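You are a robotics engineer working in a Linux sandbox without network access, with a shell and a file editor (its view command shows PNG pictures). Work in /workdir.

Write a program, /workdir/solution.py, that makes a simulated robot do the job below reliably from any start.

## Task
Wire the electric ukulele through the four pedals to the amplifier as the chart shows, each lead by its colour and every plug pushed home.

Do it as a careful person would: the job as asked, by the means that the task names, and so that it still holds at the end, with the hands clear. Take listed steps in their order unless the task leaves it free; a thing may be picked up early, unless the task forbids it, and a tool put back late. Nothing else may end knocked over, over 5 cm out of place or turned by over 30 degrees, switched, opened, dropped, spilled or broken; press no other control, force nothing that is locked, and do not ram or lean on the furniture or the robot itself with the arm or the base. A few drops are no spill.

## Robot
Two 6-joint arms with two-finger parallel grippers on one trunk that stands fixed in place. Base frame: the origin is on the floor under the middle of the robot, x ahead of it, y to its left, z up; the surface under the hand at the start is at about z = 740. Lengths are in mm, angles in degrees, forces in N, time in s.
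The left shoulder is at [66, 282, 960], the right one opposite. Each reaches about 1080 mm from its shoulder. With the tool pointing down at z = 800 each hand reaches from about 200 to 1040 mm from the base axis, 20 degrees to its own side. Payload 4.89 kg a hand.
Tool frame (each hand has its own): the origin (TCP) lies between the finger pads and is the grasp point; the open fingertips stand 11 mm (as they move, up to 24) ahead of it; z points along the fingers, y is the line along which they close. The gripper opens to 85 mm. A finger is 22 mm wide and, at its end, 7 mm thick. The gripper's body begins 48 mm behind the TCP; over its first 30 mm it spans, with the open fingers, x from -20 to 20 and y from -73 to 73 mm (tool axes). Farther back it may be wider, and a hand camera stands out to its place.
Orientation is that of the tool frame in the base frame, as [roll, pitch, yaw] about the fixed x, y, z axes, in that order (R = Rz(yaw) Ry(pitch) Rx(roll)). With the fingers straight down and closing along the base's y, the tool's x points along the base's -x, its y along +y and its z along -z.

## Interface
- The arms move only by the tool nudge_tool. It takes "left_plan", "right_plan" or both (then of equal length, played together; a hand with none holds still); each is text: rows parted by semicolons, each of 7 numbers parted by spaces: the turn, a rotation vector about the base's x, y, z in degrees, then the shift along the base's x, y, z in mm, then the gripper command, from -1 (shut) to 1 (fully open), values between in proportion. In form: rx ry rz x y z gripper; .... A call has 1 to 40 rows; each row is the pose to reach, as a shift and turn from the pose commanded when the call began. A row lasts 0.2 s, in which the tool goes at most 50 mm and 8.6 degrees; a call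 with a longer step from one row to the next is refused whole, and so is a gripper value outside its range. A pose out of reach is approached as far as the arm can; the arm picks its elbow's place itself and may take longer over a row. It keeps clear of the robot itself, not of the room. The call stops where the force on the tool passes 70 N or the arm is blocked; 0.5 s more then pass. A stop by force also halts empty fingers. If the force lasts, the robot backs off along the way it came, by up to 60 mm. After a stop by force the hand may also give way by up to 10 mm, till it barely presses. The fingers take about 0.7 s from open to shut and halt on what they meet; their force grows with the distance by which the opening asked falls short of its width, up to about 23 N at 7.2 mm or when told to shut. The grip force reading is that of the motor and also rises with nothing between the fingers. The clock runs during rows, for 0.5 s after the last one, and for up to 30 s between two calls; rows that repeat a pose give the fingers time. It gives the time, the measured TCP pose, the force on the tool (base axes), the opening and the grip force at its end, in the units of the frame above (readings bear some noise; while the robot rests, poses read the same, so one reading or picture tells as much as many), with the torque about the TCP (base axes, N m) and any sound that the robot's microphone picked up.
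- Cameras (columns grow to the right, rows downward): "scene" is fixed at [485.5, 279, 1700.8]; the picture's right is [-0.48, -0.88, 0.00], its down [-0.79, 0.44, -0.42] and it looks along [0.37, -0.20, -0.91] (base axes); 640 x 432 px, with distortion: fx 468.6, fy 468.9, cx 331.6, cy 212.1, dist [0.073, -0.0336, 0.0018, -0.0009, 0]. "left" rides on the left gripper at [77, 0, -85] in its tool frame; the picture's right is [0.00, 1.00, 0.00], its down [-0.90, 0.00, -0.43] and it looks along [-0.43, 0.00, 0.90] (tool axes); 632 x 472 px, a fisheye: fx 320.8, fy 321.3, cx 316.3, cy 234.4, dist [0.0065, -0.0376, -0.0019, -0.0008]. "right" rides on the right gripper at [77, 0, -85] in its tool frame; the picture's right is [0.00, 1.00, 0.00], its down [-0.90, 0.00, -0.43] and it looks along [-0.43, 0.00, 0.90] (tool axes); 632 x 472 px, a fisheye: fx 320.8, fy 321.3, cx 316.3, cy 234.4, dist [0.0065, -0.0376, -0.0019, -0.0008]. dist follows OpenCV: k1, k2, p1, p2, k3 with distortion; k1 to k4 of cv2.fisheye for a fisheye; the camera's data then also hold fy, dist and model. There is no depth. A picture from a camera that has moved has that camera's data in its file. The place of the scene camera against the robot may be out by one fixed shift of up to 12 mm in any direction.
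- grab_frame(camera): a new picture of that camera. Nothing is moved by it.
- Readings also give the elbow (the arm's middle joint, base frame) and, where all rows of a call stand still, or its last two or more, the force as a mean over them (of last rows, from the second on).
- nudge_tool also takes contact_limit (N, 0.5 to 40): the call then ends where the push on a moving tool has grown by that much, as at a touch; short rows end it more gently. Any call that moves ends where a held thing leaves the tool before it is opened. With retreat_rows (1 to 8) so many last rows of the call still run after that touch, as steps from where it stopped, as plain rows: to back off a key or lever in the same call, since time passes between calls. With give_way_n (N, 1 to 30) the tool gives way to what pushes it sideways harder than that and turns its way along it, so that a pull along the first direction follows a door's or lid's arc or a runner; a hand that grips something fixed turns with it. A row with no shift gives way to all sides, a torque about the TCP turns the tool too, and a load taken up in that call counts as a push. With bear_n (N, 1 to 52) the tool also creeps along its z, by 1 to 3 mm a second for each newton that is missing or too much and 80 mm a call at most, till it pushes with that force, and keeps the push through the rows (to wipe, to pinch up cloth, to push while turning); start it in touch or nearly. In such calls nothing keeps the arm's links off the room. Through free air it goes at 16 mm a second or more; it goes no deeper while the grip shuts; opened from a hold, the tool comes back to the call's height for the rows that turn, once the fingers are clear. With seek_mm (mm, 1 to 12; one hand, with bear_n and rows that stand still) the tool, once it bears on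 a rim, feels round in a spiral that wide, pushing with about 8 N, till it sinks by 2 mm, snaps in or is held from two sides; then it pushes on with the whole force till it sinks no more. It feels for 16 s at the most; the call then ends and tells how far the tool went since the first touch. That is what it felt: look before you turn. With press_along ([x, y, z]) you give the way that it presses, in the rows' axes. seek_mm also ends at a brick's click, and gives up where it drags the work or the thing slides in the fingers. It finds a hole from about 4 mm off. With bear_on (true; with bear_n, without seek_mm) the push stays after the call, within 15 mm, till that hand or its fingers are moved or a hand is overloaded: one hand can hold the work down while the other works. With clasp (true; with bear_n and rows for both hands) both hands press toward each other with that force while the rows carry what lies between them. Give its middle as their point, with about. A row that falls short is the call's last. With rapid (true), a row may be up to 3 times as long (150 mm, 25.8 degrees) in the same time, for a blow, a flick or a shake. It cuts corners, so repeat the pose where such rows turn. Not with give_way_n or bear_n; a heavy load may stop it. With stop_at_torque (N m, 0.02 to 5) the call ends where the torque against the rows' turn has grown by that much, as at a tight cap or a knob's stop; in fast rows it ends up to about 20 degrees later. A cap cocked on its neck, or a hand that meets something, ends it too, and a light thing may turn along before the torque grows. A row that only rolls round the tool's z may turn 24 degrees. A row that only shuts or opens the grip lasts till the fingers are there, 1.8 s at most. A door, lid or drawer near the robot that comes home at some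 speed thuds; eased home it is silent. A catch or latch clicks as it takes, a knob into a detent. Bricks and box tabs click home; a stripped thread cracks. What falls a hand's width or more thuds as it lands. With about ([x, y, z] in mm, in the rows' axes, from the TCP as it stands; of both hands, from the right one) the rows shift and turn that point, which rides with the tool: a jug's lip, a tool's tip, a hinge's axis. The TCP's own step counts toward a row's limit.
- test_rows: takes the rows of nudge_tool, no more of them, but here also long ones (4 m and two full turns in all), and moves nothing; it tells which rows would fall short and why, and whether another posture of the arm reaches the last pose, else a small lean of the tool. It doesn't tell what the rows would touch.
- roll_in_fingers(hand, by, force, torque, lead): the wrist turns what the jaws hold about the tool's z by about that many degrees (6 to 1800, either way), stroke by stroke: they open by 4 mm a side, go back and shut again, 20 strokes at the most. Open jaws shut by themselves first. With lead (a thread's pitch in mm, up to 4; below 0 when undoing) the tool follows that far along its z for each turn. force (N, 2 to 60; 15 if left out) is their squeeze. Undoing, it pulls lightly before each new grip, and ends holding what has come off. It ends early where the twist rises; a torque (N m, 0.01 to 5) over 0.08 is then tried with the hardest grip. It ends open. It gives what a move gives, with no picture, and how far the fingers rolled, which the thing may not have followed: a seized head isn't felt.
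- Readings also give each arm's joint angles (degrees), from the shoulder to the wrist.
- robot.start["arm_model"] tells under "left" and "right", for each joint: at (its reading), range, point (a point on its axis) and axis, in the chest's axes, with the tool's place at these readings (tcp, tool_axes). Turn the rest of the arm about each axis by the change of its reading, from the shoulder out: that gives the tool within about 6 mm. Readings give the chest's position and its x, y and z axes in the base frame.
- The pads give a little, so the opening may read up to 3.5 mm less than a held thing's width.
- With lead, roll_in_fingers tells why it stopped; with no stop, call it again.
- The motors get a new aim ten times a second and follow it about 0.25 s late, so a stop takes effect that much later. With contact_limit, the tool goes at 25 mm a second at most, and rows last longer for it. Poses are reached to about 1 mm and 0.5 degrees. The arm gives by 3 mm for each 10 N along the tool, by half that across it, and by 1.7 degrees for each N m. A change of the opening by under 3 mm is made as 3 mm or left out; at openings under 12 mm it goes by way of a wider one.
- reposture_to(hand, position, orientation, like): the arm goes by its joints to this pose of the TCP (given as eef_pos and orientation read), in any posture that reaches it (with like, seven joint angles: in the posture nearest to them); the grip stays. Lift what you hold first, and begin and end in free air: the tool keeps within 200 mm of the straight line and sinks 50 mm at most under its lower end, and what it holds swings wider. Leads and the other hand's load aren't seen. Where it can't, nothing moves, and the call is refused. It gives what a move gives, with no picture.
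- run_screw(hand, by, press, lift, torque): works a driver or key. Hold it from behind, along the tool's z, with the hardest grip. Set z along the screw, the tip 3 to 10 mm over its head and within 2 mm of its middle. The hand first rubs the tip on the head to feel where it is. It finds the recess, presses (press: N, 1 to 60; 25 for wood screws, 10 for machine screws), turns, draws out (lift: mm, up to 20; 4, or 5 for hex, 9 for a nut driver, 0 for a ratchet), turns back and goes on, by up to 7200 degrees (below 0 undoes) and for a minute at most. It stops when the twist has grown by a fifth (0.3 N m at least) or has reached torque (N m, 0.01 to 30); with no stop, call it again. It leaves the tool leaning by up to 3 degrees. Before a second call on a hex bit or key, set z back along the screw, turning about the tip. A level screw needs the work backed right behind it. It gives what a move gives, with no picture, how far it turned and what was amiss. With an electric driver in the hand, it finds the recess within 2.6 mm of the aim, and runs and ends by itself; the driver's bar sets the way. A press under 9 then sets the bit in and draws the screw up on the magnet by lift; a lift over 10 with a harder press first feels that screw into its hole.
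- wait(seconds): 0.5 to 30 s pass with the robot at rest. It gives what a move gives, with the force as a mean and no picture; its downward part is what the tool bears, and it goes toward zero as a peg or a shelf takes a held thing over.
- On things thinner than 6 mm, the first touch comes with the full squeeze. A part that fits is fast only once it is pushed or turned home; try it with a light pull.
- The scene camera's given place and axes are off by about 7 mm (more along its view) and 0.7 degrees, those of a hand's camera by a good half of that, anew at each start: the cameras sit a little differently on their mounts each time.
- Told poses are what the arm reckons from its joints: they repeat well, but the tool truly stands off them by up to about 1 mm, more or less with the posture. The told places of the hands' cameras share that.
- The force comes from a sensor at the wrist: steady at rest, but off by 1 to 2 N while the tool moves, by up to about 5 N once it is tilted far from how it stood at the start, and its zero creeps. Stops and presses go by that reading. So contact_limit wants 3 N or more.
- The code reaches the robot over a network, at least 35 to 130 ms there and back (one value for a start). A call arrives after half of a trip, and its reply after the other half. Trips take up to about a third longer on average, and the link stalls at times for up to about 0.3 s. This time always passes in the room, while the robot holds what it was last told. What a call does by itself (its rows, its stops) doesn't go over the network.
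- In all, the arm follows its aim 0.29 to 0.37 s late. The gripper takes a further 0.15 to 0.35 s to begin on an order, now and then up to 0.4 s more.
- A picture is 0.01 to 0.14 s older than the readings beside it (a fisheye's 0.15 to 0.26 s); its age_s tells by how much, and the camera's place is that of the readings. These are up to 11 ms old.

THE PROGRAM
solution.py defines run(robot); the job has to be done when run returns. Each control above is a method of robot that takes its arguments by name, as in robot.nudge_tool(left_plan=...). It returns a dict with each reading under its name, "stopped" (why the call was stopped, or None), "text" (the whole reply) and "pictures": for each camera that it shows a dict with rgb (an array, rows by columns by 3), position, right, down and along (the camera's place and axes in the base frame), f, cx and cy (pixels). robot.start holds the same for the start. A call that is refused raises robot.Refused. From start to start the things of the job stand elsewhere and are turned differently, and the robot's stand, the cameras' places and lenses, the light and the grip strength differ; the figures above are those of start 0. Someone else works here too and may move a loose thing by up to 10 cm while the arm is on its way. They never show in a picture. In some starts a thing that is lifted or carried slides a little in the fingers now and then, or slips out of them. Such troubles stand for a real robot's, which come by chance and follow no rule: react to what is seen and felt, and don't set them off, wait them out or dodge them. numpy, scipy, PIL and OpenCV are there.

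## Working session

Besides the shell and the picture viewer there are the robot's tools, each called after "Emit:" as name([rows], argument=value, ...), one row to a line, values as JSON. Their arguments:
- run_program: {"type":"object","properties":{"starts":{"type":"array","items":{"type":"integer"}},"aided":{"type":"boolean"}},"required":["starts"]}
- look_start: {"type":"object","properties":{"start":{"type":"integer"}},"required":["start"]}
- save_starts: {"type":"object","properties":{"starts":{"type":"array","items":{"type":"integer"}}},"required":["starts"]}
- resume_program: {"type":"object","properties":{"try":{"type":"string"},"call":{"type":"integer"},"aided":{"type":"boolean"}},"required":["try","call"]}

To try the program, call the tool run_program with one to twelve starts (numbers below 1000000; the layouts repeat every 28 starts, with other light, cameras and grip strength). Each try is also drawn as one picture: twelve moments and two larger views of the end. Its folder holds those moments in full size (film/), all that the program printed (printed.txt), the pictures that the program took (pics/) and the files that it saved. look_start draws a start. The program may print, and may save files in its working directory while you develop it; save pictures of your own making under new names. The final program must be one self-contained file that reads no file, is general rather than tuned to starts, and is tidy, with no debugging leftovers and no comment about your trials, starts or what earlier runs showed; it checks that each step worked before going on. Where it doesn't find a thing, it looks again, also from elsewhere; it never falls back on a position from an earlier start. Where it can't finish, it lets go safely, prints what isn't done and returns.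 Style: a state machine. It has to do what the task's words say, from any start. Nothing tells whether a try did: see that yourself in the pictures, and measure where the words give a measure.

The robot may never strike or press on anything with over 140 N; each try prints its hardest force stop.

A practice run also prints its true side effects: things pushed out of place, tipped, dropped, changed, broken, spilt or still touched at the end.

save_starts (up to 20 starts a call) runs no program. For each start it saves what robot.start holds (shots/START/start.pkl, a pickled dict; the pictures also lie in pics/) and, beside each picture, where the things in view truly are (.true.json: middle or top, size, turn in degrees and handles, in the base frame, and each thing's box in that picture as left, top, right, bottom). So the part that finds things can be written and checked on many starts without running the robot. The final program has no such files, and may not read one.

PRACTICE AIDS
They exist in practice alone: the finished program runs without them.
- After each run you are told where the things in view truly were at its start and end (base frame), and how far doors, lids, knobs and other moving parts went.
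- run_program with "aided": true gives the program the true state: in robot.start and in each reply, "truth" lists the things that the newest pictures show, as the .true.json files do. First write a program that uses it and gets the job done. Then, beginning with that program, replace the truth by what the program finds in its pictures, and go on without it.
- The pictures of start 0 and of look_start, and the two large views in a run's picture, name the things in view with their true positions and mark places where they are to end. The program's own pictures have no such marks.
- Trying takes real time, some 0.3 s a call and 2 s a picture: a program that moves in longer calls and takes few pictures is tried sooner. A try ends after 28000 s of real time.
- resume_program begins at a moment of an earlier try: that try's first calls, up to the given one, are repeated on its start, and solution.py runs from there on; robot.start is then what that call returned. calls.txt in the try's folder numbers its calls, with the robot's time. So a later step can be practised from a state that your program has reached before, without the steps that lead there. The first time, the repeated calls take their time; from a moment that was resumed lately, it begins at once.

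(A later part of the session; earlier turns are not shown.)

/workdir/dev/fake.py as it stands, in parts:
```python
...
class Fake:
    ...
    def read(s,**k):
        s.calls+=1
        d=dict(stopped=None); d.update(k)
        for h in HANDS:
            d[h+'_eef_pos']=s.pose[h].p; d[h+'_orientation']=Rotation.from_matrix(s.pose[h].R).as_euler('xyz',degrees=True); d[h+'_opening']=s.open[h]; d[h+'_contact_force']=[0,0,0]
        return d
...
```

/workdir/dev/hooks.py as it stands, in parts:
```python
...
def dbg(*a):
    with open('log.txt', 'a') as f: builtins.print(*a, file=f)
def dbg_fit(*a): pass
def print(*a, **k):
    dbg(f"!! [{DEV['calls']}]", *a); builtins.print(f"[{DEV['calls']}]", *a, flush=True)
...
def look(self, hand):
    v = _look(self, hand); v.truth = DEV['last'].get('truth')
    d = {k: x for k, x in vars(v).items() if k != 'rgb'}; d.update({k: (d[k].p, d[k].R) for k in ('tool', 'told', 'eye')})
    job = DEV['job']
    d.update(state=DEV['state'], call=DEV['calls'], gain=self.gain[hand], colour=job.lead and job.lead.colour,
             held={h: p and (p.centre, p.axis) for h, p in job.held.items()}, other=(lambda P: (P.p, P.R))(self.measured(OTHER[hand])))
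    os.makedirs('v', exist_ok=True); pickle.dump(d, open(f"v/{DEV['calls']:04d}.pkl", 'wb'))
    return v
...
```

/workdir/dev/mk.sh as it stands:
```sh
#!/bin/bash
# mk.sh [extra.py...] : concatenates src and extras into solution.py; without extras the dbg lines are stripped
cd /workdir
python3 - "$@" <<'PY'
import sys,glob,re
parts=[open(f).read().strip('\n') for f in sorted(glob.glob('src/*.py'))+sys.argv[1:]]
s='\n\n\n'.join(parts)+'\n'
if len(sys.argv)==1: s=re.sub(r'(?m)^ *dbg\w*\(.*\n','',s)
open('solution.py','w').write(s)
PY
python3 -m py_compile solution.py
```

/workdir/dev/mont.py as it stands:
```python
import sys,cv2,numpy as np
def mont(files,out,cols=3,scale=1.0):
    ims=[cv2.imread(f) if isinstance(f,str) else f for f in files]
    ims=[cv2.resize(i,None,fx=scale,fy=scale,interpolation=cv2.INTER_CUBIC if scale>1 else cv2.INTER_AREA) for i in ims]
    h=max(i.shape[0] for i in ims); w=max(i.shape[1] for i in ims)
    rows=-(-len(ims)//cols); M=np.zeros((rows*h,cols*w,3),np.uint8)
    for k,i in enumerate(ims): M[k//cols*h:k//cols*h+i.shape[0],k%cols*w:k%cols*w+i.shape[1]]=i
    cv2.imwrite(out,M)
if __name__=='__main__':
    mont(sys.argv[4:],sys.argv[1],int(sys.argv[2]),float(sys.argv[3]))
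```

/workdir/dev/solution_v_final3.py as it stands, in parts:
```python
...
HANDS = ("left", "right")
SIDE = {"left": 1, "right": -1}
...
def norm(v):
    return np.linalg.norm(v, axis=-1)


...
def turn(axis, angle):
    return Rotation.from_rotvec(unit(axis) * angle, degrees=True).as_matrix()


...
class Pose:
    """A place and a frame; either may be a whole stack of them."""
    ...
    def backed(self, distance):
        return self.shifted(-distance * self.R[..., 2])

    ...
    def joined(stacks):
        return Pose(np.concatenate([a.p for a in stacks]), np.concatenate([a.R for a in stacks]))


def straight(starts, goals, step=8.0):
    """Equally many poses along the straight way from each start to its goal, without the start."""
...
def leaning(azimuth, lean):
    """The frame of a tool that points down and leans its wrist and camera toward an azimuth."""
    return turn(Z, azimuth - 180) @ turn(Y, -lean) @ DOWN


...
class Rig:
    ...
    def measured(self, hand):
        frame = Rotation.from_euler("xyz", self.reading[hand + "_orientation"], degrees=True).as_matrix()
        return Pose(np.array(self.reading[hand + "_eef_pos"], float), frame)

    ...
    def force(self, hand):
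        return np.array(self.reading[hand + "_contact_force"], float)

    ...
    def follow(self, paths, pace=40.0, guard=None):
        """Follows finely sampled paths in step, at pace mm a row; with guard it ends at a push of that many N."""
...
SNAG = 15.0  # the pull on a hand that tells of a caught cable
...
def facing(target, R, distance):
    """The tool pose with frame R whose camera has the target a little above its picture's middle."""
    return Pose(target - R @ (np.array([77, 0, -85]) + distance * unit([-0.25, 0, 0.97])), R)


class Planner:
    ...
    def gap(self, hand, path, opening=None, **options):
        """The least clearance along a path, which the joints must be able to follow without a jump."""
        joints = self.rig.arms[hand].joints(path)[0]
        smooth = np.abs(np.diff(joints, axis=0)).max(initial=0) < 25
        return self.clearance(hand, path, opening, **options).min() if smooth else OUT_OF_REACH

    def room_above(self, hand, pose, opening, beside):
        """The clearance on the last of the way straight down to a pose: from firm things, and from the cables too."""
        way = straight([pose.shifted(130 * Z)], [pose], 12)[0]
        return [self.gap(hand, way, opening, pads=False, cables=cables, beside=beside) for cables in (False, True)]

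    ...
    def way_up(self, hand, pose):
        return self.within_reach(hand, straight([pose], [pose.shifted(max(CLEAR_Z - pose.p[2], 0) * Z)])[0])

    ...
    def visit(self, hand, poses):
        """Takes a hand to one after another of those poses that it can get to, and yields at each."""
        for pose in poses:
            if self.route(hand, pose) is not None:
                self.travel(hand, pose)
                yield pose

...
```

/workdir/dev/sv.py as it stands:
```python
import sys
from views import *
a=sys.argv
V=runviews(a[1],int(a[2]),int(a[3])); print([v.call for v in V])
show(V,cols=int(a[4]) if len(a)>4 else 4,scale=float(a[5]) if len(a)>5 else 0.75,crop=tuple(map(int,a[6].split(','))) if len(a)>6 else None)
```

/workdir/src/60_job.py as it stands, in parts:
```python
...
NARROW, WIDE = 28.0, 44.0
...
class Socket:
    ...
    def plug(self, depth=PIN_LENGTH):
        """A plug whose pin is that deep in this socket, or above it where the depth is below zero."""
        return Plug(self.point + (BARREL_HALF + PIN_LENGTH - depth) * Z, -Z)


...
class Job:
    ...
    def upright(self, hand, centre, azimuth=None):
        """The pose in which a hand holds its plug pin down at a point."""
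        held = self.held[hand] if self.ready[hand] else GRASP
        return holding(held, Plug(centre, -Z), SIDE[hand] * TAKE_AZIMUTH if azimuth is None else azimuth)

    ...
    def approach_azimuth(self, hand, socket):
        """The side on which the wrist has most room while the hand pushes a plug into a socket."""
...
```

View /workdir/runs/053_start542/film.png

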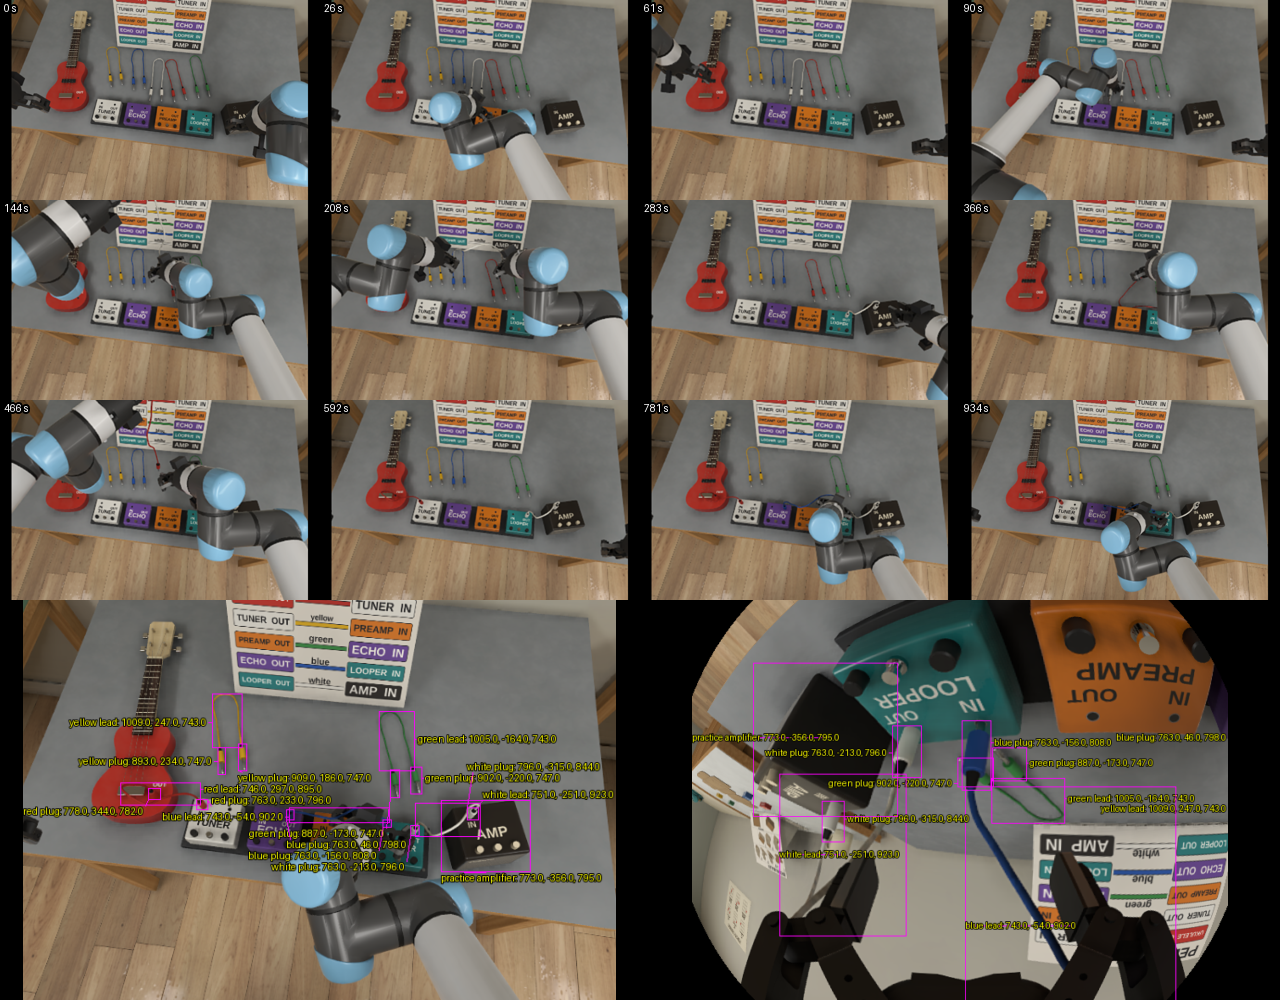

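```bash
cd /workdir && dev/py sv.py 053_start542 225 250 3 0.8; python3 -c "
from PIL import Image
a=Image.open('/workdir/runs/053_start542/film/11_934s.png'); print(a.size)"
```

```text
[225, 228, 232, 234, 246, 248]
(640, 400)
```

View /tmp/a.png

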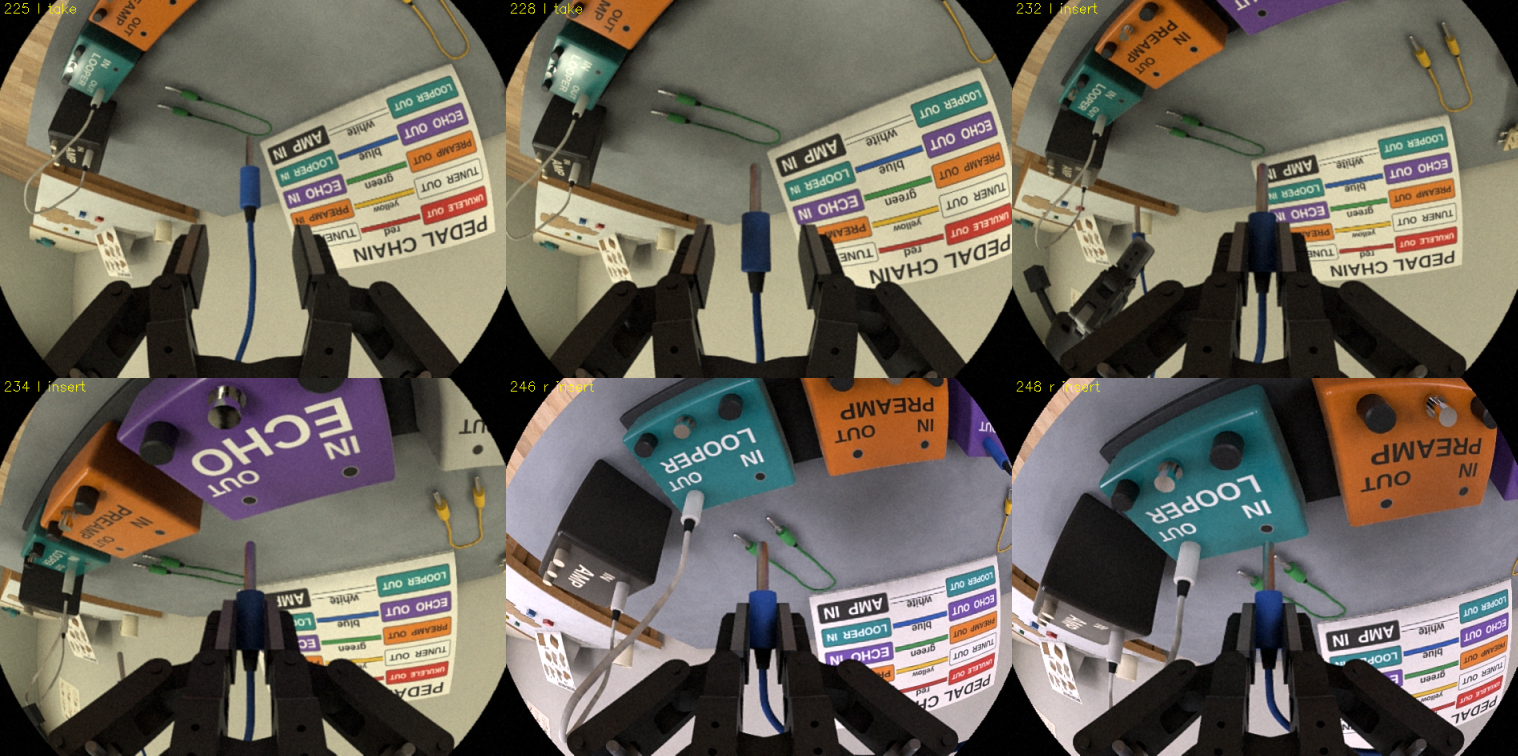

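```bash
cd /workdir && cat dev/py; cat dev/base.py | head -30; cat dev/t500.py | head -30; cat > dev/az.py <<'EOF'
import sys,glob,pickle,re
G={}
src='\n\n'.join(open(f).read() for f in sorted(glob.glob('/workdir/src/*.py')))
import types
M=types.ModuleType('sol'); sys.modules['sol']=M; G=M.__dict__
exec(src+'\ndef dbg(*a): pass\ndef dbg_fit(*a): pass\n',G)
import numpy as np
class U(pickle.Unpickler):
    def persistent_load(s,i): return None if i=='robot' else G[i]
def load(p): return U(open(p,'rb')).load()
if __name__=='__main__':
  for p in sys.argv[1:]:
    job,name,c=load(p); S=job.lead.sockets
    hand=min((h for h in G['HANDS'] if not S[h].filled),key=lambda h:S[h].device in G['LOOSE']); s=S[hand]
    if s.device in G['LOOSE']: continue
    out=[]
    for az in G['SIDE'][hand]*np.arange(110,211,10):
        seated=job.upright(hand,s.plug().centre,az)
        f,so=job.plan.room_above(hand,seated,G['NARROW'],G['WITHDRAWN'][G['OTHER'][hand]])
        out.append(f'{abs(az)}:{f:.0f}/{so:.0f}')
    print(p[-28:],job.lead.colour,hand,job.approach_azimuth(hand,s),round(float(np.linalg.norm(S['left'].point-S['right'].point))),' '.join(out))
EOF
dev/py az.py /workdir/runs/053_start542/s/*insert.pkl /workdir/runs/053_start530/s/*insert.pkl /workdir/runs/053_start551/s/*insert.pkl
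```

```text
#!/bin/bash
cd /workdir/dev; PYTHONPATH=$PYTHONPATH:/workdir/dev exec python3 "$@"
import numpy as np, cv2, pickle, math
from scipy.spatial.transform import Rotation as Rot
def rot(axis, deg):
    return Rot.from_rotvec(np.asarray(axis,float)/np.linalg.norm(axis)*np.radians(deg)).as_matrix()
X,Y,Z=np.eye(3)
DOWN=np.diag([-1.,1,-1])
class B:
    v=False
    def __init__(s,robot):
        s.r=robot; s.last=robot.start; s.grip={h:min(1,robot.start[h+'_opening']/42.5-1) for h in('left','right')}; s.log=[]; s.cmd={}
        for h in s.grip:
            if robot.start[h+'_grasp_force']>5 and s.grip[h]<0: s.grip[h]=-1
    def pose(s,h):
        return np.array(s.last[h+'_eef_pos']),Rot.from_euler('xyz',s.last[h+'_orientation'],degrees=True).as_matrix()
    def rows(s,h,way,step=45,ang=8):
        p0,R0=s.cmd.get(h) or s.pose(h); p,R=p0,R0; out=[]
        for pt,Rt in way:
            pt=np.array(pt,float)
            rv=Rot.from_matrix(Rt@R.T).as_rotvec()
            n=max(1,math.ceil(max(np.linalg.norm(pt-p)/step,np.degrees(np.linalg.norm(rv))/ang)))
            for i in range(1,n+1):
                out.append(np.r_[np.degrees(Rot.from_matrix(Rot.from_rotvec(rv*i/n).as_matrix()@R@R0.T).as_rotvec()),p+(pt-p)*i/n-p0])
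            p,R=pt,Rt
        return out
    def go(s,h,*way,grip=None,step=45,ang=8,hold=1,**kw):
        if grip is not None: s.grip[h]=grip
        rows=s.rows(h,way,step,ang) if way else [np.zeros(6)]
        rows+=[rows[-1]]*hold
        plan=';'.join(' '.join(f'{v:.3f}' for v in np.r_[r,s.grip[h]]) for r in rows)
        s.last=s.r.nudge_tool(**{h+'_plan':plan},**kw)
from views import *
job=loadjob('033_start500',704)
job.rig.robot=None
V=runviews('033_start500',692,704)
print(job.plan.solid['chart'].pose.p, job.plan.solid['chart'].half, job.rig.arms['left'].limits)
for v in V[:2]:
    for p in job.lying(v,'yellow'):
        print(v.call,p.centre.round(),round(angle_of(p.axis[1],p.axis[0])))
        for hand in HANDS:
            for flip in (0,180):
                out=[]
                for lean in (0,-12,12,24,36,-24):
                    R=leaning(angle_of(p.axis[1],p.axis[0])+flip,lean)
                    spot=np.r_[p.centre[:2],742]
                    pose=Pose(spot-FINGERTIP*R[:,2]+11*sin(abs(lean))*Z,R)
                    out.append(round(job.plan.room_above(hand,pose,NARROW,HOME[OTHER[hand]])[0]))
                print('  ',hand,flip,out)
ims=[]
for v in runviews('033_start520',239,243):
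    ims.append(cv2.resize(bgr(v.rgb*1.6)[120:472,0:330],None,fx=2,fy=2,interpolation=cv2.INTER_CUBIC))
mont(ims,'/tmp/a.png',3,1.0)
3_start542/s/0081_insert.pkl white left 130 79 110:16/16 120:16/16 130:13/13 140:9/9 150:-1/-1 160:-9/-9 170:-14/-14 180:-14/-14 190:-19/-19 200:-23/-23 210:-1000/-1000
3_start542/s/0162_insert.pkl red right -150 55 110:17/17 120:17/17 130:17/17 140:17/17 150:17/17 160:17/17 170:17/17 180:17/17 190:17/17 200:17/17 210:-1000/-1000
3_start542/s/0229_insert.pkl blue left 150 203 110:16/16 120:16/16 130:16/16 140:16/16 150:16/16 160:16/16 170:16/16 180:16/16 190:16/16 200:16/16 210:16/16
3_start542/s/0244_insert.pkl blue right -200 204 110:6/-13 120:5/-14 130:3/-22 140:3/-24 150:3/-23 160:5/-19 170:8/-11 180:12/-3 190:14/6 200:14/14 210:14/14
3_start530/s/0081_insert.pkl red right -150 96 110:15/15 120:15/15 130:15/15 140:15/15 150:15/15 160:15/15 170:15/15 180:15/15 190:15/15 200:15/15 210:15/15
3_start530/s/0143_insert.pkl white left 150 128 110:17/17 120:17/17 130:17/17 140:17/17 150:17/17 160:17/17 170:17/17 180:17/17 190:17/17 200:11/11 210:7/7
3_start530/s/0184_insert.pkl white left 150 131 110:17/17 120:17/17 130:17/17 140:17/17 150:17/17 160:17/17 170:17/17 180:17/17 190:17/17 200:14/14 210:10/10
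3_start530/s/0256_insert.pkl blue left 150 206 110:15/15 120:15/15 130:15/15 140:15/15 150:15/15 160:15/15 170:15/15 180:15/15 190:15/15 200:15/15 210:15/15
3_start530/s/0259_insert.pkl blue left 150 206 110:15/15 120:15/15 130:15/15 140:15/15 150:15/15 160:15/15 170:15/15 180:15/15 190:15/15 200:15/15 210:15/15
3_start530/s/0269_insert.pkl blue right -190 207 110:-3/-17 120:-4/-19 130:-4/-29 140:-4/-29 150:-2/-20 160:2/-11 170:8/-2 180:13/5 190:16/11 200:16/16 210:16/16
3_start530/s/0320_insert.pkl yellow left 190 207 110:1/-18 120:-2/-16 130:-3/-25 140:-3/-28 150:-2/-23 160:2/-14 170:7/-5 180:12/3 190:15/10 200:15/15 210:15/15
3_start530/s/0330_insert.pkl yellow right -120 206 110:20/5 120:20/12 130:20/6 140:20/5 150:20/1 160:20/-4 170:20/-9 180:20/-14 190:20/-18 200:20/-20 210:19/-20
3_start530/s/0402_insert.pkl green left 190 188 110:15/-18 120:9/-24 130:7/-29 140:6/-29 150:8/-22 160:12/-16 170:15/-11 180:15/-9 190:10/-5 200:5/-12 210:1/-22
3_start530/s/0414_insert.pkl green right -190 188 110:14/-19 120:9/-25 130:6/-29 140:6/-29 150:8/-20 160:13/-15 170:15/-12 180:15/-9 190:11/-5 200:6/-11 210:2/-21
3_start551/s/0081_insert.pkl white left 110 68 110:6/6 120:1/1 130:-3/-3 140:-10/-10 150:-13/-13 160:-19/-19 170:-25/-25 180:-26/-26 190:-1000/-1000 200:-1000/-1000 210:-1000/-1000
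3_start551/s/0121_insert.pkl white left 110 66 110:5/5 120:0/0 130:-4/-4 140:-11/-11 150:-15/-15 160:-21/-21 170:-26/-26 180:-26/-26 190:-1000/-1000 200:-1000/-1000 210:-1000/-1000
3_start551/s/0212_insert.pkl red right -150 136 110:17/17 120:17/17 130:17/17 140:17/17 150:17/17 160:17/17 170:17/17 180:17/17 190:17/17 200:17/17 210:17/17
3_start551/s/0277_insert.pkl blue left 150 203 110:16/16 120:16/16 130:16/16 140:16/16 150:16/16 160:16/16 170:16/16 180:16/16 190:16/16 200:16/16 210:16/16
3_start551/s/0287_insert.pkl blue right -190 203 110:6/-14 120:6/-14 130:4/-24 140:4/-25 150:5/-25 160:7/-16 170:11/-8 180:16/1 190:20/10 200:20/18 210:20/20
3_start551/s/0391_insert.pkl green left 150 185 110:16/10 120:16/16 130:16/16 140:16/16 150:16/16 160:16/16 170:16/13 180:16/5 190:10/-3 200:5/-12 210:1/-21
3_start551/s/0394_insert.pkl green left 150 185 110:16/10 120:16/16 130:16/16 140:16/16 150:16/16 160:16/16 170:16/13 180:16/5 190:10/-3 200:5/-12 210:1/-21
3_start551/s/0405_insert.pkl green right -200 185 110:15/-18 120:10/-24 130:7/-28 140:7/-29 150:8/-21 160:13/-16 170:16/-11 180:16/-9 190:16/-5 200:16/-0 210:16/-8
3_start551/s/0461_insert.pkl yellow left 180 203 110:4/-17 120:1/-18 130:0/-27 140:1/-28 150:2/-21 160:6/-11 170:11/-3 180:17/6 190:17/5 200:14/-4 210:9/-13
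3_start551/s/0471_insert.pkl yellow right -180 204 110:-1/-20 120:-3/-27 130:-4/-31 140:-3/-26 150:-0/-21 160:5/-17 170:11/-12 180:15/-9 190:15/-12 200:12/-14 210:5/-19
```

```bash
cd /workdir && sed -n 244,272p runs/053_start542/calls.txt | cut -c1-200; cat dev/views.py | head -60
```

```text
244 777.2 s nudge_tool
245 780.7 s nudge_tool
246 780.8 s grab_frame
247 782.4 s nudge_tool
248 782.5 s grab_frame
249 784.1 s nudge_tool
250 801.9 s nudge_tool
251 803.6 s nudge_tool
252 805.1 s nudge_tool
253 822.8 s nudge_tool
254 824.6 s nudge_tool
255 826.3 s nudge_tool
256 835.3 s nudge_tool
257 837.4 s nudge_tool
258 839.1 s nudge_tool
259 841.0 s nudge_tool
260 844.1 s nudge_tool
261 846.0 s nudge_tool
262 847.3 s nudge_tool
263 848.6 s nudge_tool
264 850.8 s nudge_tool
265 856.4 s nudge_tool
266 858.7 s nudge_tool
267 863.2 s nudge_tool
268 865.7 s nudge_tool
269 869.1 s nudge_tool
270 871.2 s nudge_tool
271 877.1 s nudge_tool
272 880.7 s nudge_tool
import pickle,glob,numpy as np,cv2
src=''.join(open(f).read()+'\n\n' for f in sorted(glob.glob('/workdir/src/*.py')))
exec(compile(src,'sol','exec'),globals())
FITS=[]
DBG=[]
def dbg(*a): DBG.append(a)
def dbg_fit(*a): FITS.append(a)
def mkview(d):
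    v=View.__new__(View); v.__dict__.update(d)
    for k in('tool','told','eye'): setattr(v,k,Pose(*d[k]))
    v.rebalance(np.ones(3)); return v
def loadviews(f):
    D=pickle.load(open(f,'rb')); return [mkview(d) for d in D['views']],D['truth']
def bgr(a): return np.ascontiguousarray(np.clip(a,0,255).astype(np.uint8)[:,:,::-1])
from mont import mont
def top(v,x0,x1,y0,y1,z,k,img=None):
    xs=np.arange(x1,x0,-1/k); ys=np.arange(y1,y0,-1/k)
    P=np.stack(np.broadcast_arrays(xs[:,None],ys[None,:],z),-1)
    return v.sample(v.rgb if img is None else img,P)
SETS=[f'../runs/009_start{s}/views.pkl' for s in (28,34,39,43)]+[f'../runs/011_start{s}/views.pkl' for s in (10,12,13,26)]
def balanced(f):
    V,T=loadviews(f); g={}
    for h,i in (('left',2),('right',12)):
        t=top(V[i],770,950,-300 if h=='right' else -100,300 if h=='left' else 100,740,0.5,V[i].raw).reshape(-1,3)
        g[h]=100/np.median(t,axis=0)
    for v in V: v.rebalance(g[v.hand])
    return V,T
class FakeRig: pass
def calibrated(f,verbose=False,use=None):
    V,T=balanced(f); pts={}
    for c in PEDALS:
        a,b=find_pedal([V[2],V[12]],c); pts[c,0]=a; pts[c,1]=b
    S=[]
    for i,v in enumerate(V):
        if use and i not in use: continue
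        for k,p in pts.items():
            d=v.eye.p-p; 
            if norm(d)>380 or unit(d)[2]<0.55: continue
            m=[x for x in socket_marks(v,p,10) if face_tint(v,x[0],k[0])>0.3]
            if m: S.append((v,k,v.project(m[0][0])))
    rig=FakeRig(); P,res=adjust_cameras(rig,S,pts),0
    for v in V: v.remount(rig.mount[v.hand])
    if verbose:
        e=np.array([v.project(P[k])-px for v,k,px in S])
        print(f,len(S),'res',round(res,2),'rms',np.sqrt((e**2).mean()).round(2),'max',np.abs(e).max().round(1)); print('  ',{h:m.round(2).tolist() for h,m in rig.mount.items()}); print('  ',np.array(list(P.values())).round(1).tolist())
    return V,T,P,rig
def cal(f):
    V,T=balanced(f); m,P=pickle.load(open('/tmp/cal.pkl','rb'))[f]
    for v in V: v.remount(m[v.hand])
    return V,T,P
def tri(obs):
    A=np.zeros((3,3));b=np.zeros(3)
    for c,uv in obs:
        d=c.ray(uv); Q=np.eye(3)-np.outer(d,d); A+=Q;b+=Q@c.eye.p
    p=np.linalg.solve(A,b); return p,[np.round(c.project(p)-uv,1).tolist() for c,uv in obs]
def loadv(f):
    d=pickle.load(open(f,'rb')); v=mkview(d); v.rebalance(d['gain']); return v
def runviews(run,lo=0,hi=9999):
    import os
    return [loadv(f) for f in sorted(glob.glob(f'/workdir/runs/{run}/v/*.pkl')) if lo<=int(os.path.basename(f)[:4])<=hi]
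```

```bash
cd /workdir && cat > dev/x.py <<'EOF'
RESUME='/workdir/runs/053_start542/s/0244_insert.pkl'
def AT(job,name):
    rig,plan=job.rig,job.plan
    rig.aim={h:rig.measured(h) for h in HANDS}; rig.asked['right']=NARROW
    job.held['right']=None
    t=rig.aim['right'].out([0,0,-30])
    for az,lean,d in ((60,45,220),(90,50,220),(30,30,230),(75,20,230),(110,60,230),(0,15,230)):
        for _ in plan.visit('left',[facing(t,leaning(az,lean),d)]): rig.look('left'); dbg(az,lean)
    rig.look('right')
    return False
EOF
dev/mk.sh dev/hooks.py dev/x.py
```

```text
(no output)
```

Emit:
resume_program(try="053_start542", call=268, aided=true)

```text
start 542: the program ran to its end; ended at 879 s after 9 calls; force stops 0; side effects: blue patch is still touched; picture: runs/056_start542/film.png
truly, at the start (base frame, mm): red lead middle [972.0, -52.0, 743.0]; red plug middle [855.0, -66.0, 747.0], turned -74.0 degrees; red plug middle [872.0, -114.0, 747.0], turned -69.0 degrees; yellow lead middle [1009.0, 247.0, 743.0]; yellow plug middle [893.0, 234.0, 747.0], turned -71.0 degrees; yellow plug middle [909.0, 186.0, 747.0], turned -71.0 degrees; green lead middle [1006.0, -163.0, 743.0]; green plug middle [889.0, -172.0, 747.0], turned -74.0 degrees; green plug middle [903.0, -220.0, 747.0], turned -74.0 degrees; blue lead middle [1009.0, 126.0, 743.0]; blue plug middle [892.0, 126.0, 747.0], turned -77.0 degrees; blue plug middle [903.0, 77.0, 747.0], turned -77.0 degrees; white lead middle [965.0, 22.0, 743.0]; white plug middle [848.0, 39.0, 747.0], turned -89.0 degrees; white plug middle [852.0, -11.0, 747.0], turned -83.0 degrees; practice amplifier middle [773.0, -356.0, 795.0], turned -75.0 degrees
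truly, at the end (base frame, mm): red lead middle [746.0, 297.0, 895.0]; red plug middle [763.0, 233.0, 796.0], turned -54.0 degrees; red plug middle [778.0, 344.0, 782.0], turned 137.0 degrees; yellow lead middle [1009.0, 247.0, 743.0]; yellow plug middle [893.0, 234.0, 747.0], turned -71.0 degrees; yellow plug middle [909.0, 186.0, 747.0], turned -71.0 degrees; green lead middle [1005.0, -164.0, 743.0]; green plug middle [887.0, -173.0, 747.0], turned -75.0 degrees; green plug middle [902.0, -220.0, 747.0], turned -73.0 degrees; blue lead middle [729.0, -56.0, 883.0]; blue plug middle [763.0, 47.0, 796.0], turned 18.0 degrees; blue plug middle [763.0, -157.0, 796.0], turned -141.0 degrees; white lead middle [751.0, -251.0, 923.0]; white plug middle [763.0, -213.0, 796.0], turned -3.0 degrees; white plug middle [796.0, -315.0, 844.0], turned -124.0 degrees; practice amplifier middle [773.0, -356.0, 795.0], turned -75.0 degrees
[253] END time 878.8 real 708
```

```bash
cd /workdir && cat runs/056_start542/log.txt; dev/py sv.py 056_start542 0 9999 3 0.9
```

```text
[244] t=0 real=690 insert blue
60 45
90 50
75 20
110 60
!! [253] END time 878.8 real 708
[246, 248, 250, 252, 253]
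```

View /tmp/a.png

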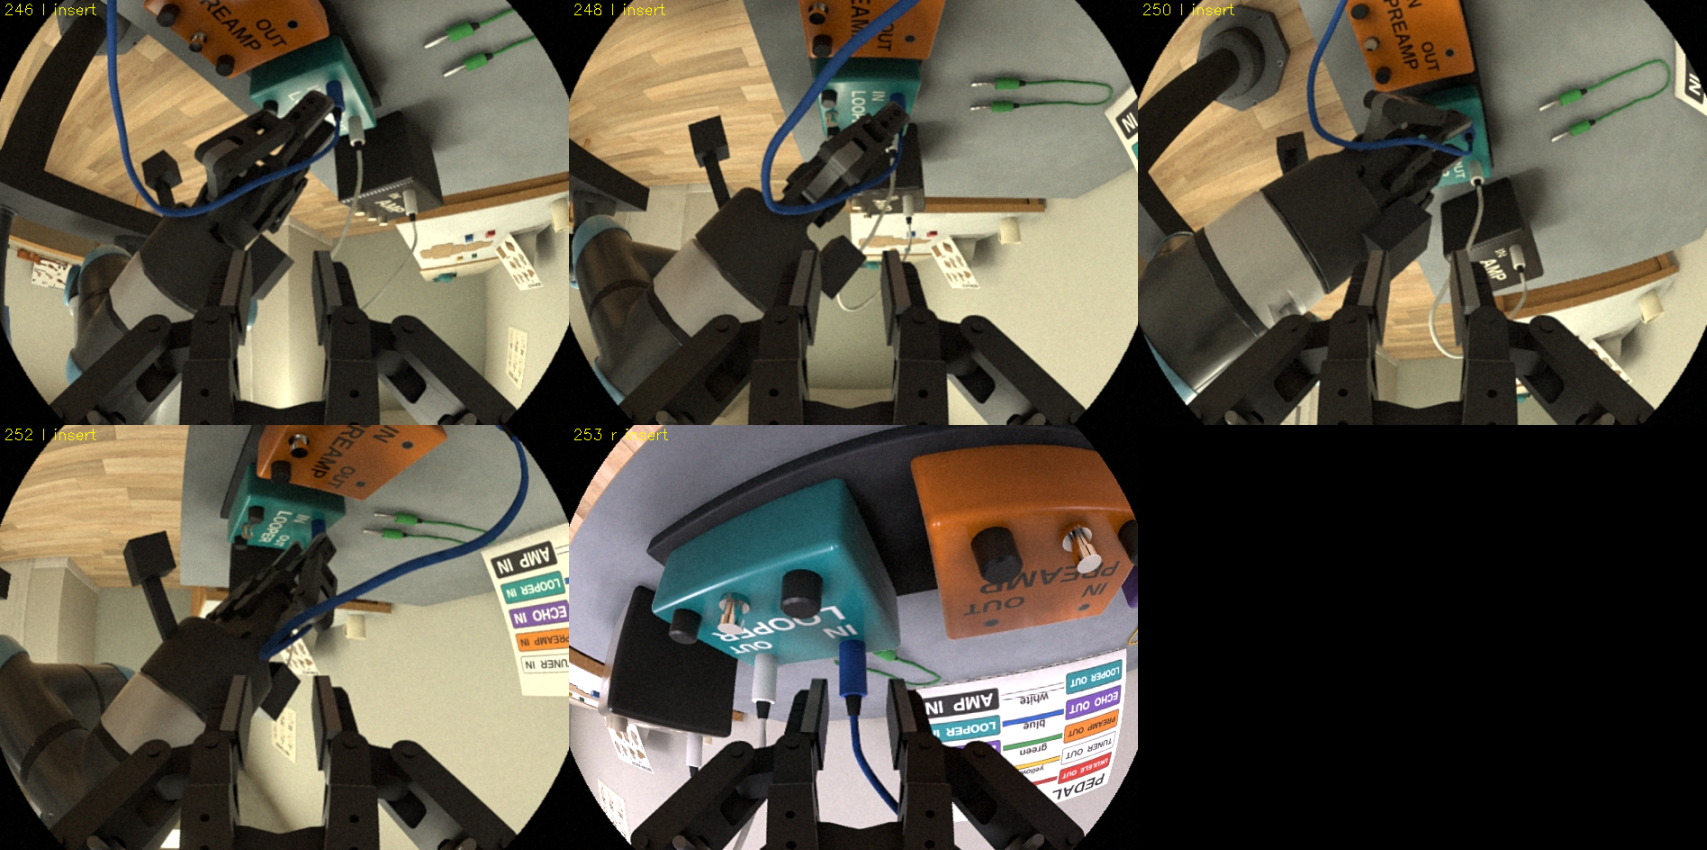

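```bash
cd /workdir && cat > dev/x0.py <<'EOF'
RESUME='/workdir/runs/053_start542/s/0244_insert.pkl'
def AT(job,name):
    rig,plan=job.rig,job.plan; hand='right'
    rig.aim={h:rig.measured(h) for h in HANDS}; rig.asked['right']=NARROW
    job.held['right']=None
    start=rig.aim[hand]; a=start.backed(15)
    b=Pose(a.p, turn(Z,-SIDE[hand]*YAW)@a.R@turn(Z,ROLL))
    c=b.backed(50)
    path=Pose.joined(straight([start],[a])+straight([a],[b])+straight([b],[c])+[plan.way_up(hand,c)])
    print('gap',plan.gap(hand,path,pads=False,cables=False),plan.gap(hand,path,pads=True,cables=False),'inner finger z',(b.R[:,1]*np.sign(b.R[1,1]))[2].round(2))
    for i in range(0,len(path.p),4):
        s=rig.follow({hand:path[i:i+4]},guard=SNAG); print(rig.aim[hand].p.round(),rig.force(hand),bool(s))
        if s: break
    rig.look('right')
    return False
EOF
(echo "YAW,ROLL=45,0"; cat dev/x0.py) > dev/x.py; dev/mk.sh dev/hooks.py dev/x.py
```

```text
(no output)
```

Emit:
resume_program(try="053_start542", call=268, aided=true)

```text
start 542: the program ran to its end; ended at 875 s after 7 calls; force stops 0; side effects: blue patch is still touched; picture: runs/057_start542/film.png
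truly, at the start (base frame, mm): red lead middle [972.0, -52.0, 743.0]; red plug middle [855.0, -66.0, 747.0], turned -74.0 degrees; red plug middle [872.0, -114.0, 747.0], turned -69.0 degrees; yellow lead middle [1009.0, 247.0, 743.0]; yellow plug middle [893.0, 234.0, 747.0], turned -71.0 degrees; yellow plug middle [909.0, 186.0, 747.0], turned -71.0 degrees; green lead middle [1006.0, -163.0, 743.0]; green plug middle [889.0, -172.0, 747.0], turned -74.0 degrees; green plug middle [903.0, -220.0, 747.0], turned -74.0 degrees; blue lead middle [1009.0, 126.0, 743.0]; blue plug middle [892.0, 126.0, 747.0], turned -77.0 degrees; blue plug middle [903.0, 77.0, 747.0], turned -77.0 degrees; white lead middle [965.0, 22.0, 743.0]; white plug middle [848.0, 39.0, 747.0], turned -89.0 degrees; white plug middle [852.0, -11.0, 747.0], turned -83.0 degrees; practice amplifier middle [773.0, -356.0, 795.0], turned -75.0 degrees
truly, at the end (base frame, mm): red lead middle [746.0, 297.0, 895.0]; red plug middle [763.0, 233.0, 796.0], turned -54.0 degrees; red plug middle [778.0, 344.0, 782.0], turned 137.0 degrees; yellow lead middle [1009.0, 247.0, 743.0]; yellow plug middle [893.0, 234.0, 747.0], turned -71.0 degrees; yellow plug middle [909.0, 186.0, 747.0], turned -71.0 degrees; green lead middle [1005.0, -164.0, 743.0]; green plug middle [887.0, -173.0, 747.0], turned -75.0 degrees; green plug middle [902.0, -220.0, 747.0], turned -73.0 degrees; blue lead middle [716.0, -71.0, 876.0]; blue plug middle [763.0, 46.0, 796.0], turned 18.0 degrees; blue plug middle [763.0, -157.0, 796.0], turned -141.0 degrees; white lead middle [751.0, -251.0, 923.0]; white plug middle [763.0, -213.0, 796.0], turned -3.0 degrees; white plug middle [796.0, -315.0, 844.0], turned -124.0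 degrees; practice amplifier middle [773.0, -356.0, 795.0], turned -75.0 degrees
[244] gap 40.2360706949933 19.67860582185633 inner finger z 0.02
[245] [ 731. -144.  851.] [-0.6  0.9  0.2] False
[246] [ 730. -144.  851.] [0.1 0.5 0.6] False
[247] [ 731. -144.  851.] [0.8 1.2 0.7] False
[248] [ 732. -144.  851.] [ 1.5  2.2 -0.9] False
[249] [ 731. -144.  850.] [ 4.6  4.4 -2.4] False
[250] [ 728. -144.  851.] [ 5.6  4.3 -4.4] True
[251] END time 875.2 real 13
```

```bash
cd /workdir && (echo "YAW,ROLL=0,-60"; cat dev/x0.py) > dev/x.py; dev/mk.sh dev/hooks.py dev/x.py
```

```text
(no output)
```

Emit:
resume_program(try="053_start542", call=268, aided=true)

```text
start 542: the program ran to its end; ended at 889 s after 13 calls; force stops 0; side effects: none; picture: runs/058_start542/film.png
truly, at the start (base frame, mm): red lead middle [972.0, -52.0, 743.0]; red plug middle [855.0, -66.0, 747.0], turned -74.0 degrees; red plug middle [872.0, -114.0, 747.0], turned -69.0 degrees; yellow lead middle [1009.0, 247.0, 743.0]; yellow plug middle [893.0, 234.0, 747.0], turned -71.0 degrees; yellow plug middle [909.0, 186.0, 747.0], turned -71.0 degrees; green lead middle [1006.0, -163.0, 743.0]; green plug middle [889.0, -172.0, 747.0], turned -74.0 degrees; green plug middle [903.0, -220.0, 747.0], turned -74.0 degrees; blue lead middle [1009.0, 126.0, 743.0]; blue plug middle [892.0, 126.0, 747.0], turned -77.0 degrees; blue plug middle [903.0, 77.0, 747.0], turned -77.0 degrees; white lead middle [965.0, 22.0, 743.0]; white plug middle [848.0, 39.0, 747.0], turned -89.0 degrees; white plug middle [852.0, -11.0, 747.0], turned -83.0 degrees; practice amplifier middle [773.0, -356.0, 795.0], turned -75.0 degrees
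truly, at the end (base frame, mm): red lead middle [746.0, 297.0, 895.0]; red plug middle [763.0, 233.0, 796.0], turned -54.0 degrees; red plug middle [778.0, 344.0, 782.0], turned 137.0 degrees; yellow lead middle [1009.0, 247.0, 743.0]; yellow plug middle [893.0, 234.0, 747.0], turned -71.0 degrees; yellow plug middle [909.0, 186.0, 747.0], turned -71.0 degrees; green lead middle [1005.0, -164.0, 743.0]; green plug middle [887.0, -173.0, 747.0], turned -75.0 degrees; green plug middle [902.0, -220.0, 747.0], turned -73.0 degrees; blue lead middle [724.0, -57.0, 876.0]; blue plug middle [763.0, 46.0, 796.0], turned 18.0 degrees; blue plug middle [763.0, -157.0, 796.0], turned -141.0 degrees; white lead middle [751.0, -251.0, 923.0]; white plug middle [763.0, -213.0, 796.0], turned -3.0 degrees; white plug middle [796.0, -315.0, 844.0], turned -124.0 degrees; practice amplifier middle [773.0, -356.0, 795.0], turned -75.0 degrees
[244] gap 35.70396038395249 18.34076572968504 inner finger z -0.55
[245] [ 731. -144.  851.] [-0.1  0.8  0.2] False
[246] [ 731. -144.  851.] [-0.5  0.4  0.1] False
[247] [ 730. -144.  851.] [0.2 1.  0.3] False
[248] [ 731. -144.  851.] [-0.5  0.6  0.5] False
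[249] [ 730. -144.  851.] [-0.5  0.8  0.6] False
[250] [ 731. -144.  851.] [-0.2  0.9  0.9] False
[251] [ 722. -141.  862.] [-0.3  0.4  0.1] False
[252] [ 704. -136.  883.] [0.  0.8 0.1] False
[253] [ 700. -134.  913.] [-1.2  0.3  0. ] False
[254] [ 700. -134.  944.] [-0.5  1.   0.1] False
[255] [ 700. -134.  976.] [-0.7  0.8  0.1] False
[256] [ 700. -134. 1001.] [0.  0.7 0.5] False
[257] END time 888.7 real 17
```

```bash
cd /workdir && for r in 033_start520 035_start520 036_start520 041_start1 053_start530 053_start539; do echo == $r; grep -B3 -A2 CAUGHT runs/$r/log.txt | grep -v 'stopped in row' | cut -c1-160; done
```

```text
== 033_start520
marks [(array([1.5, 0.6, 0. ]), np.float64(0.98))]
PUSHED red right -150 0 depth 32.1 snap [0.2 2.  1.5] [[1.1, 1.1, -19.6]]
CAUGHT right [704. 127. 825.] [703. 127. 820.] [ 2.3  4.4 -5.5]
CAUGHT right [698. 127. 828.] [694. 128. 822.] [ 4.1  6.1 -7.4]
CAUGHT right [704. 126. 829.] [719. 127. 832.] [ 1.   5.8 -5.2]
CAUGHT right [713. 130. 837.] [706. 144. 849.] [ 4.5  0.6 -2.2]
CAUGHT right [705. 134. 849.] [702. 130. 843.] [ 2.2  4.1 -3.5]
!! [237] insert: the right hand is caught on a cable
[237] t=619 real=745 insert red
== 035_start520
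!! [237] opening 27.9 28.0 [705. 135. 847.] [ 2.6  5.7 -7.7]
!! [239] opening 85.1 [ 0.3  0.9 -1.4]
CAUGHT right [700. 132. 853.] [699. 134. 845.] [ 2.3  3.6 -6. ]
!! [243] free
!! [244] END time 634.5 real 607
== 036_start520
[237] t=0 real=2 insert red
!! [237] opening 27.9 [ 2.6  5.7 -7.7]
CAUGHT right [700. 132. 853.] [697. 131. 850.] [ 0.9  2.8 -1.4]
CAUGHT right [694. 132. 857.] [687. 132. 857.] [-0.4  0.  -0.6]
!! [242] free
!! [243] END time 632.9 real 24
== 041_start1
PRESSED 12.1 28.8 True [-1.4 -2.3  2.5]
CAUGHT left [695. 442. 812.] [659. 463. 859.] [ 2.5 -4.7 -4.1]
CAUGHT left [679. 448. 830.] [648. 450. 854.] [ 3.  -4.5 -3.7]
CAUGHT left [674. 451. 841.] [743. 453. 887.] [-2.8 -6.5 -9.5]
CAUGHT left [687. 461. 847.] [675. 515. 856.] [ 0.7 -5.6 -4.1]
CAUGHT left [683. 469. 852.] [674. 384. 883.] [  3.4  -2.1 -10. ]
[162] t=440 real=366 find white
!! [162] END time 440.2 real 366
== 053_start530
marks [(array([-0.6, -0.2, -0. ]), np.float64(0.93))]
PUSHED green left 190 0 depth 30.5 snap [ 0.9 -0.5  4.3] [[0.8, -0.2, -19.7]]
CAUGHT left [701. 101. 825.] [672.  96. 859.] [ 6.2 -0.8 -1.2]
[414] t=1361 real=1302 insert green
hold [-0.7  0.2  0.1] [ 1.3 -0.2 -1.7] 0.58 0.57
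== 053_start539
pinch left 22.5 [841.5 126.6 751.4] 14.0 [ 0.   0.  18.5]
closed left 13.9 [-0.2  0.2 18.5] [1.    0.007 0.025]
CAUGHT left [841. 126. 778.] [ 844.  126. 1057.] [ 2.6 -0.6  0.7]
!! [222] pick_up: the left hand could not lift the blue plug
[222] t=748 real=683 find blue
```

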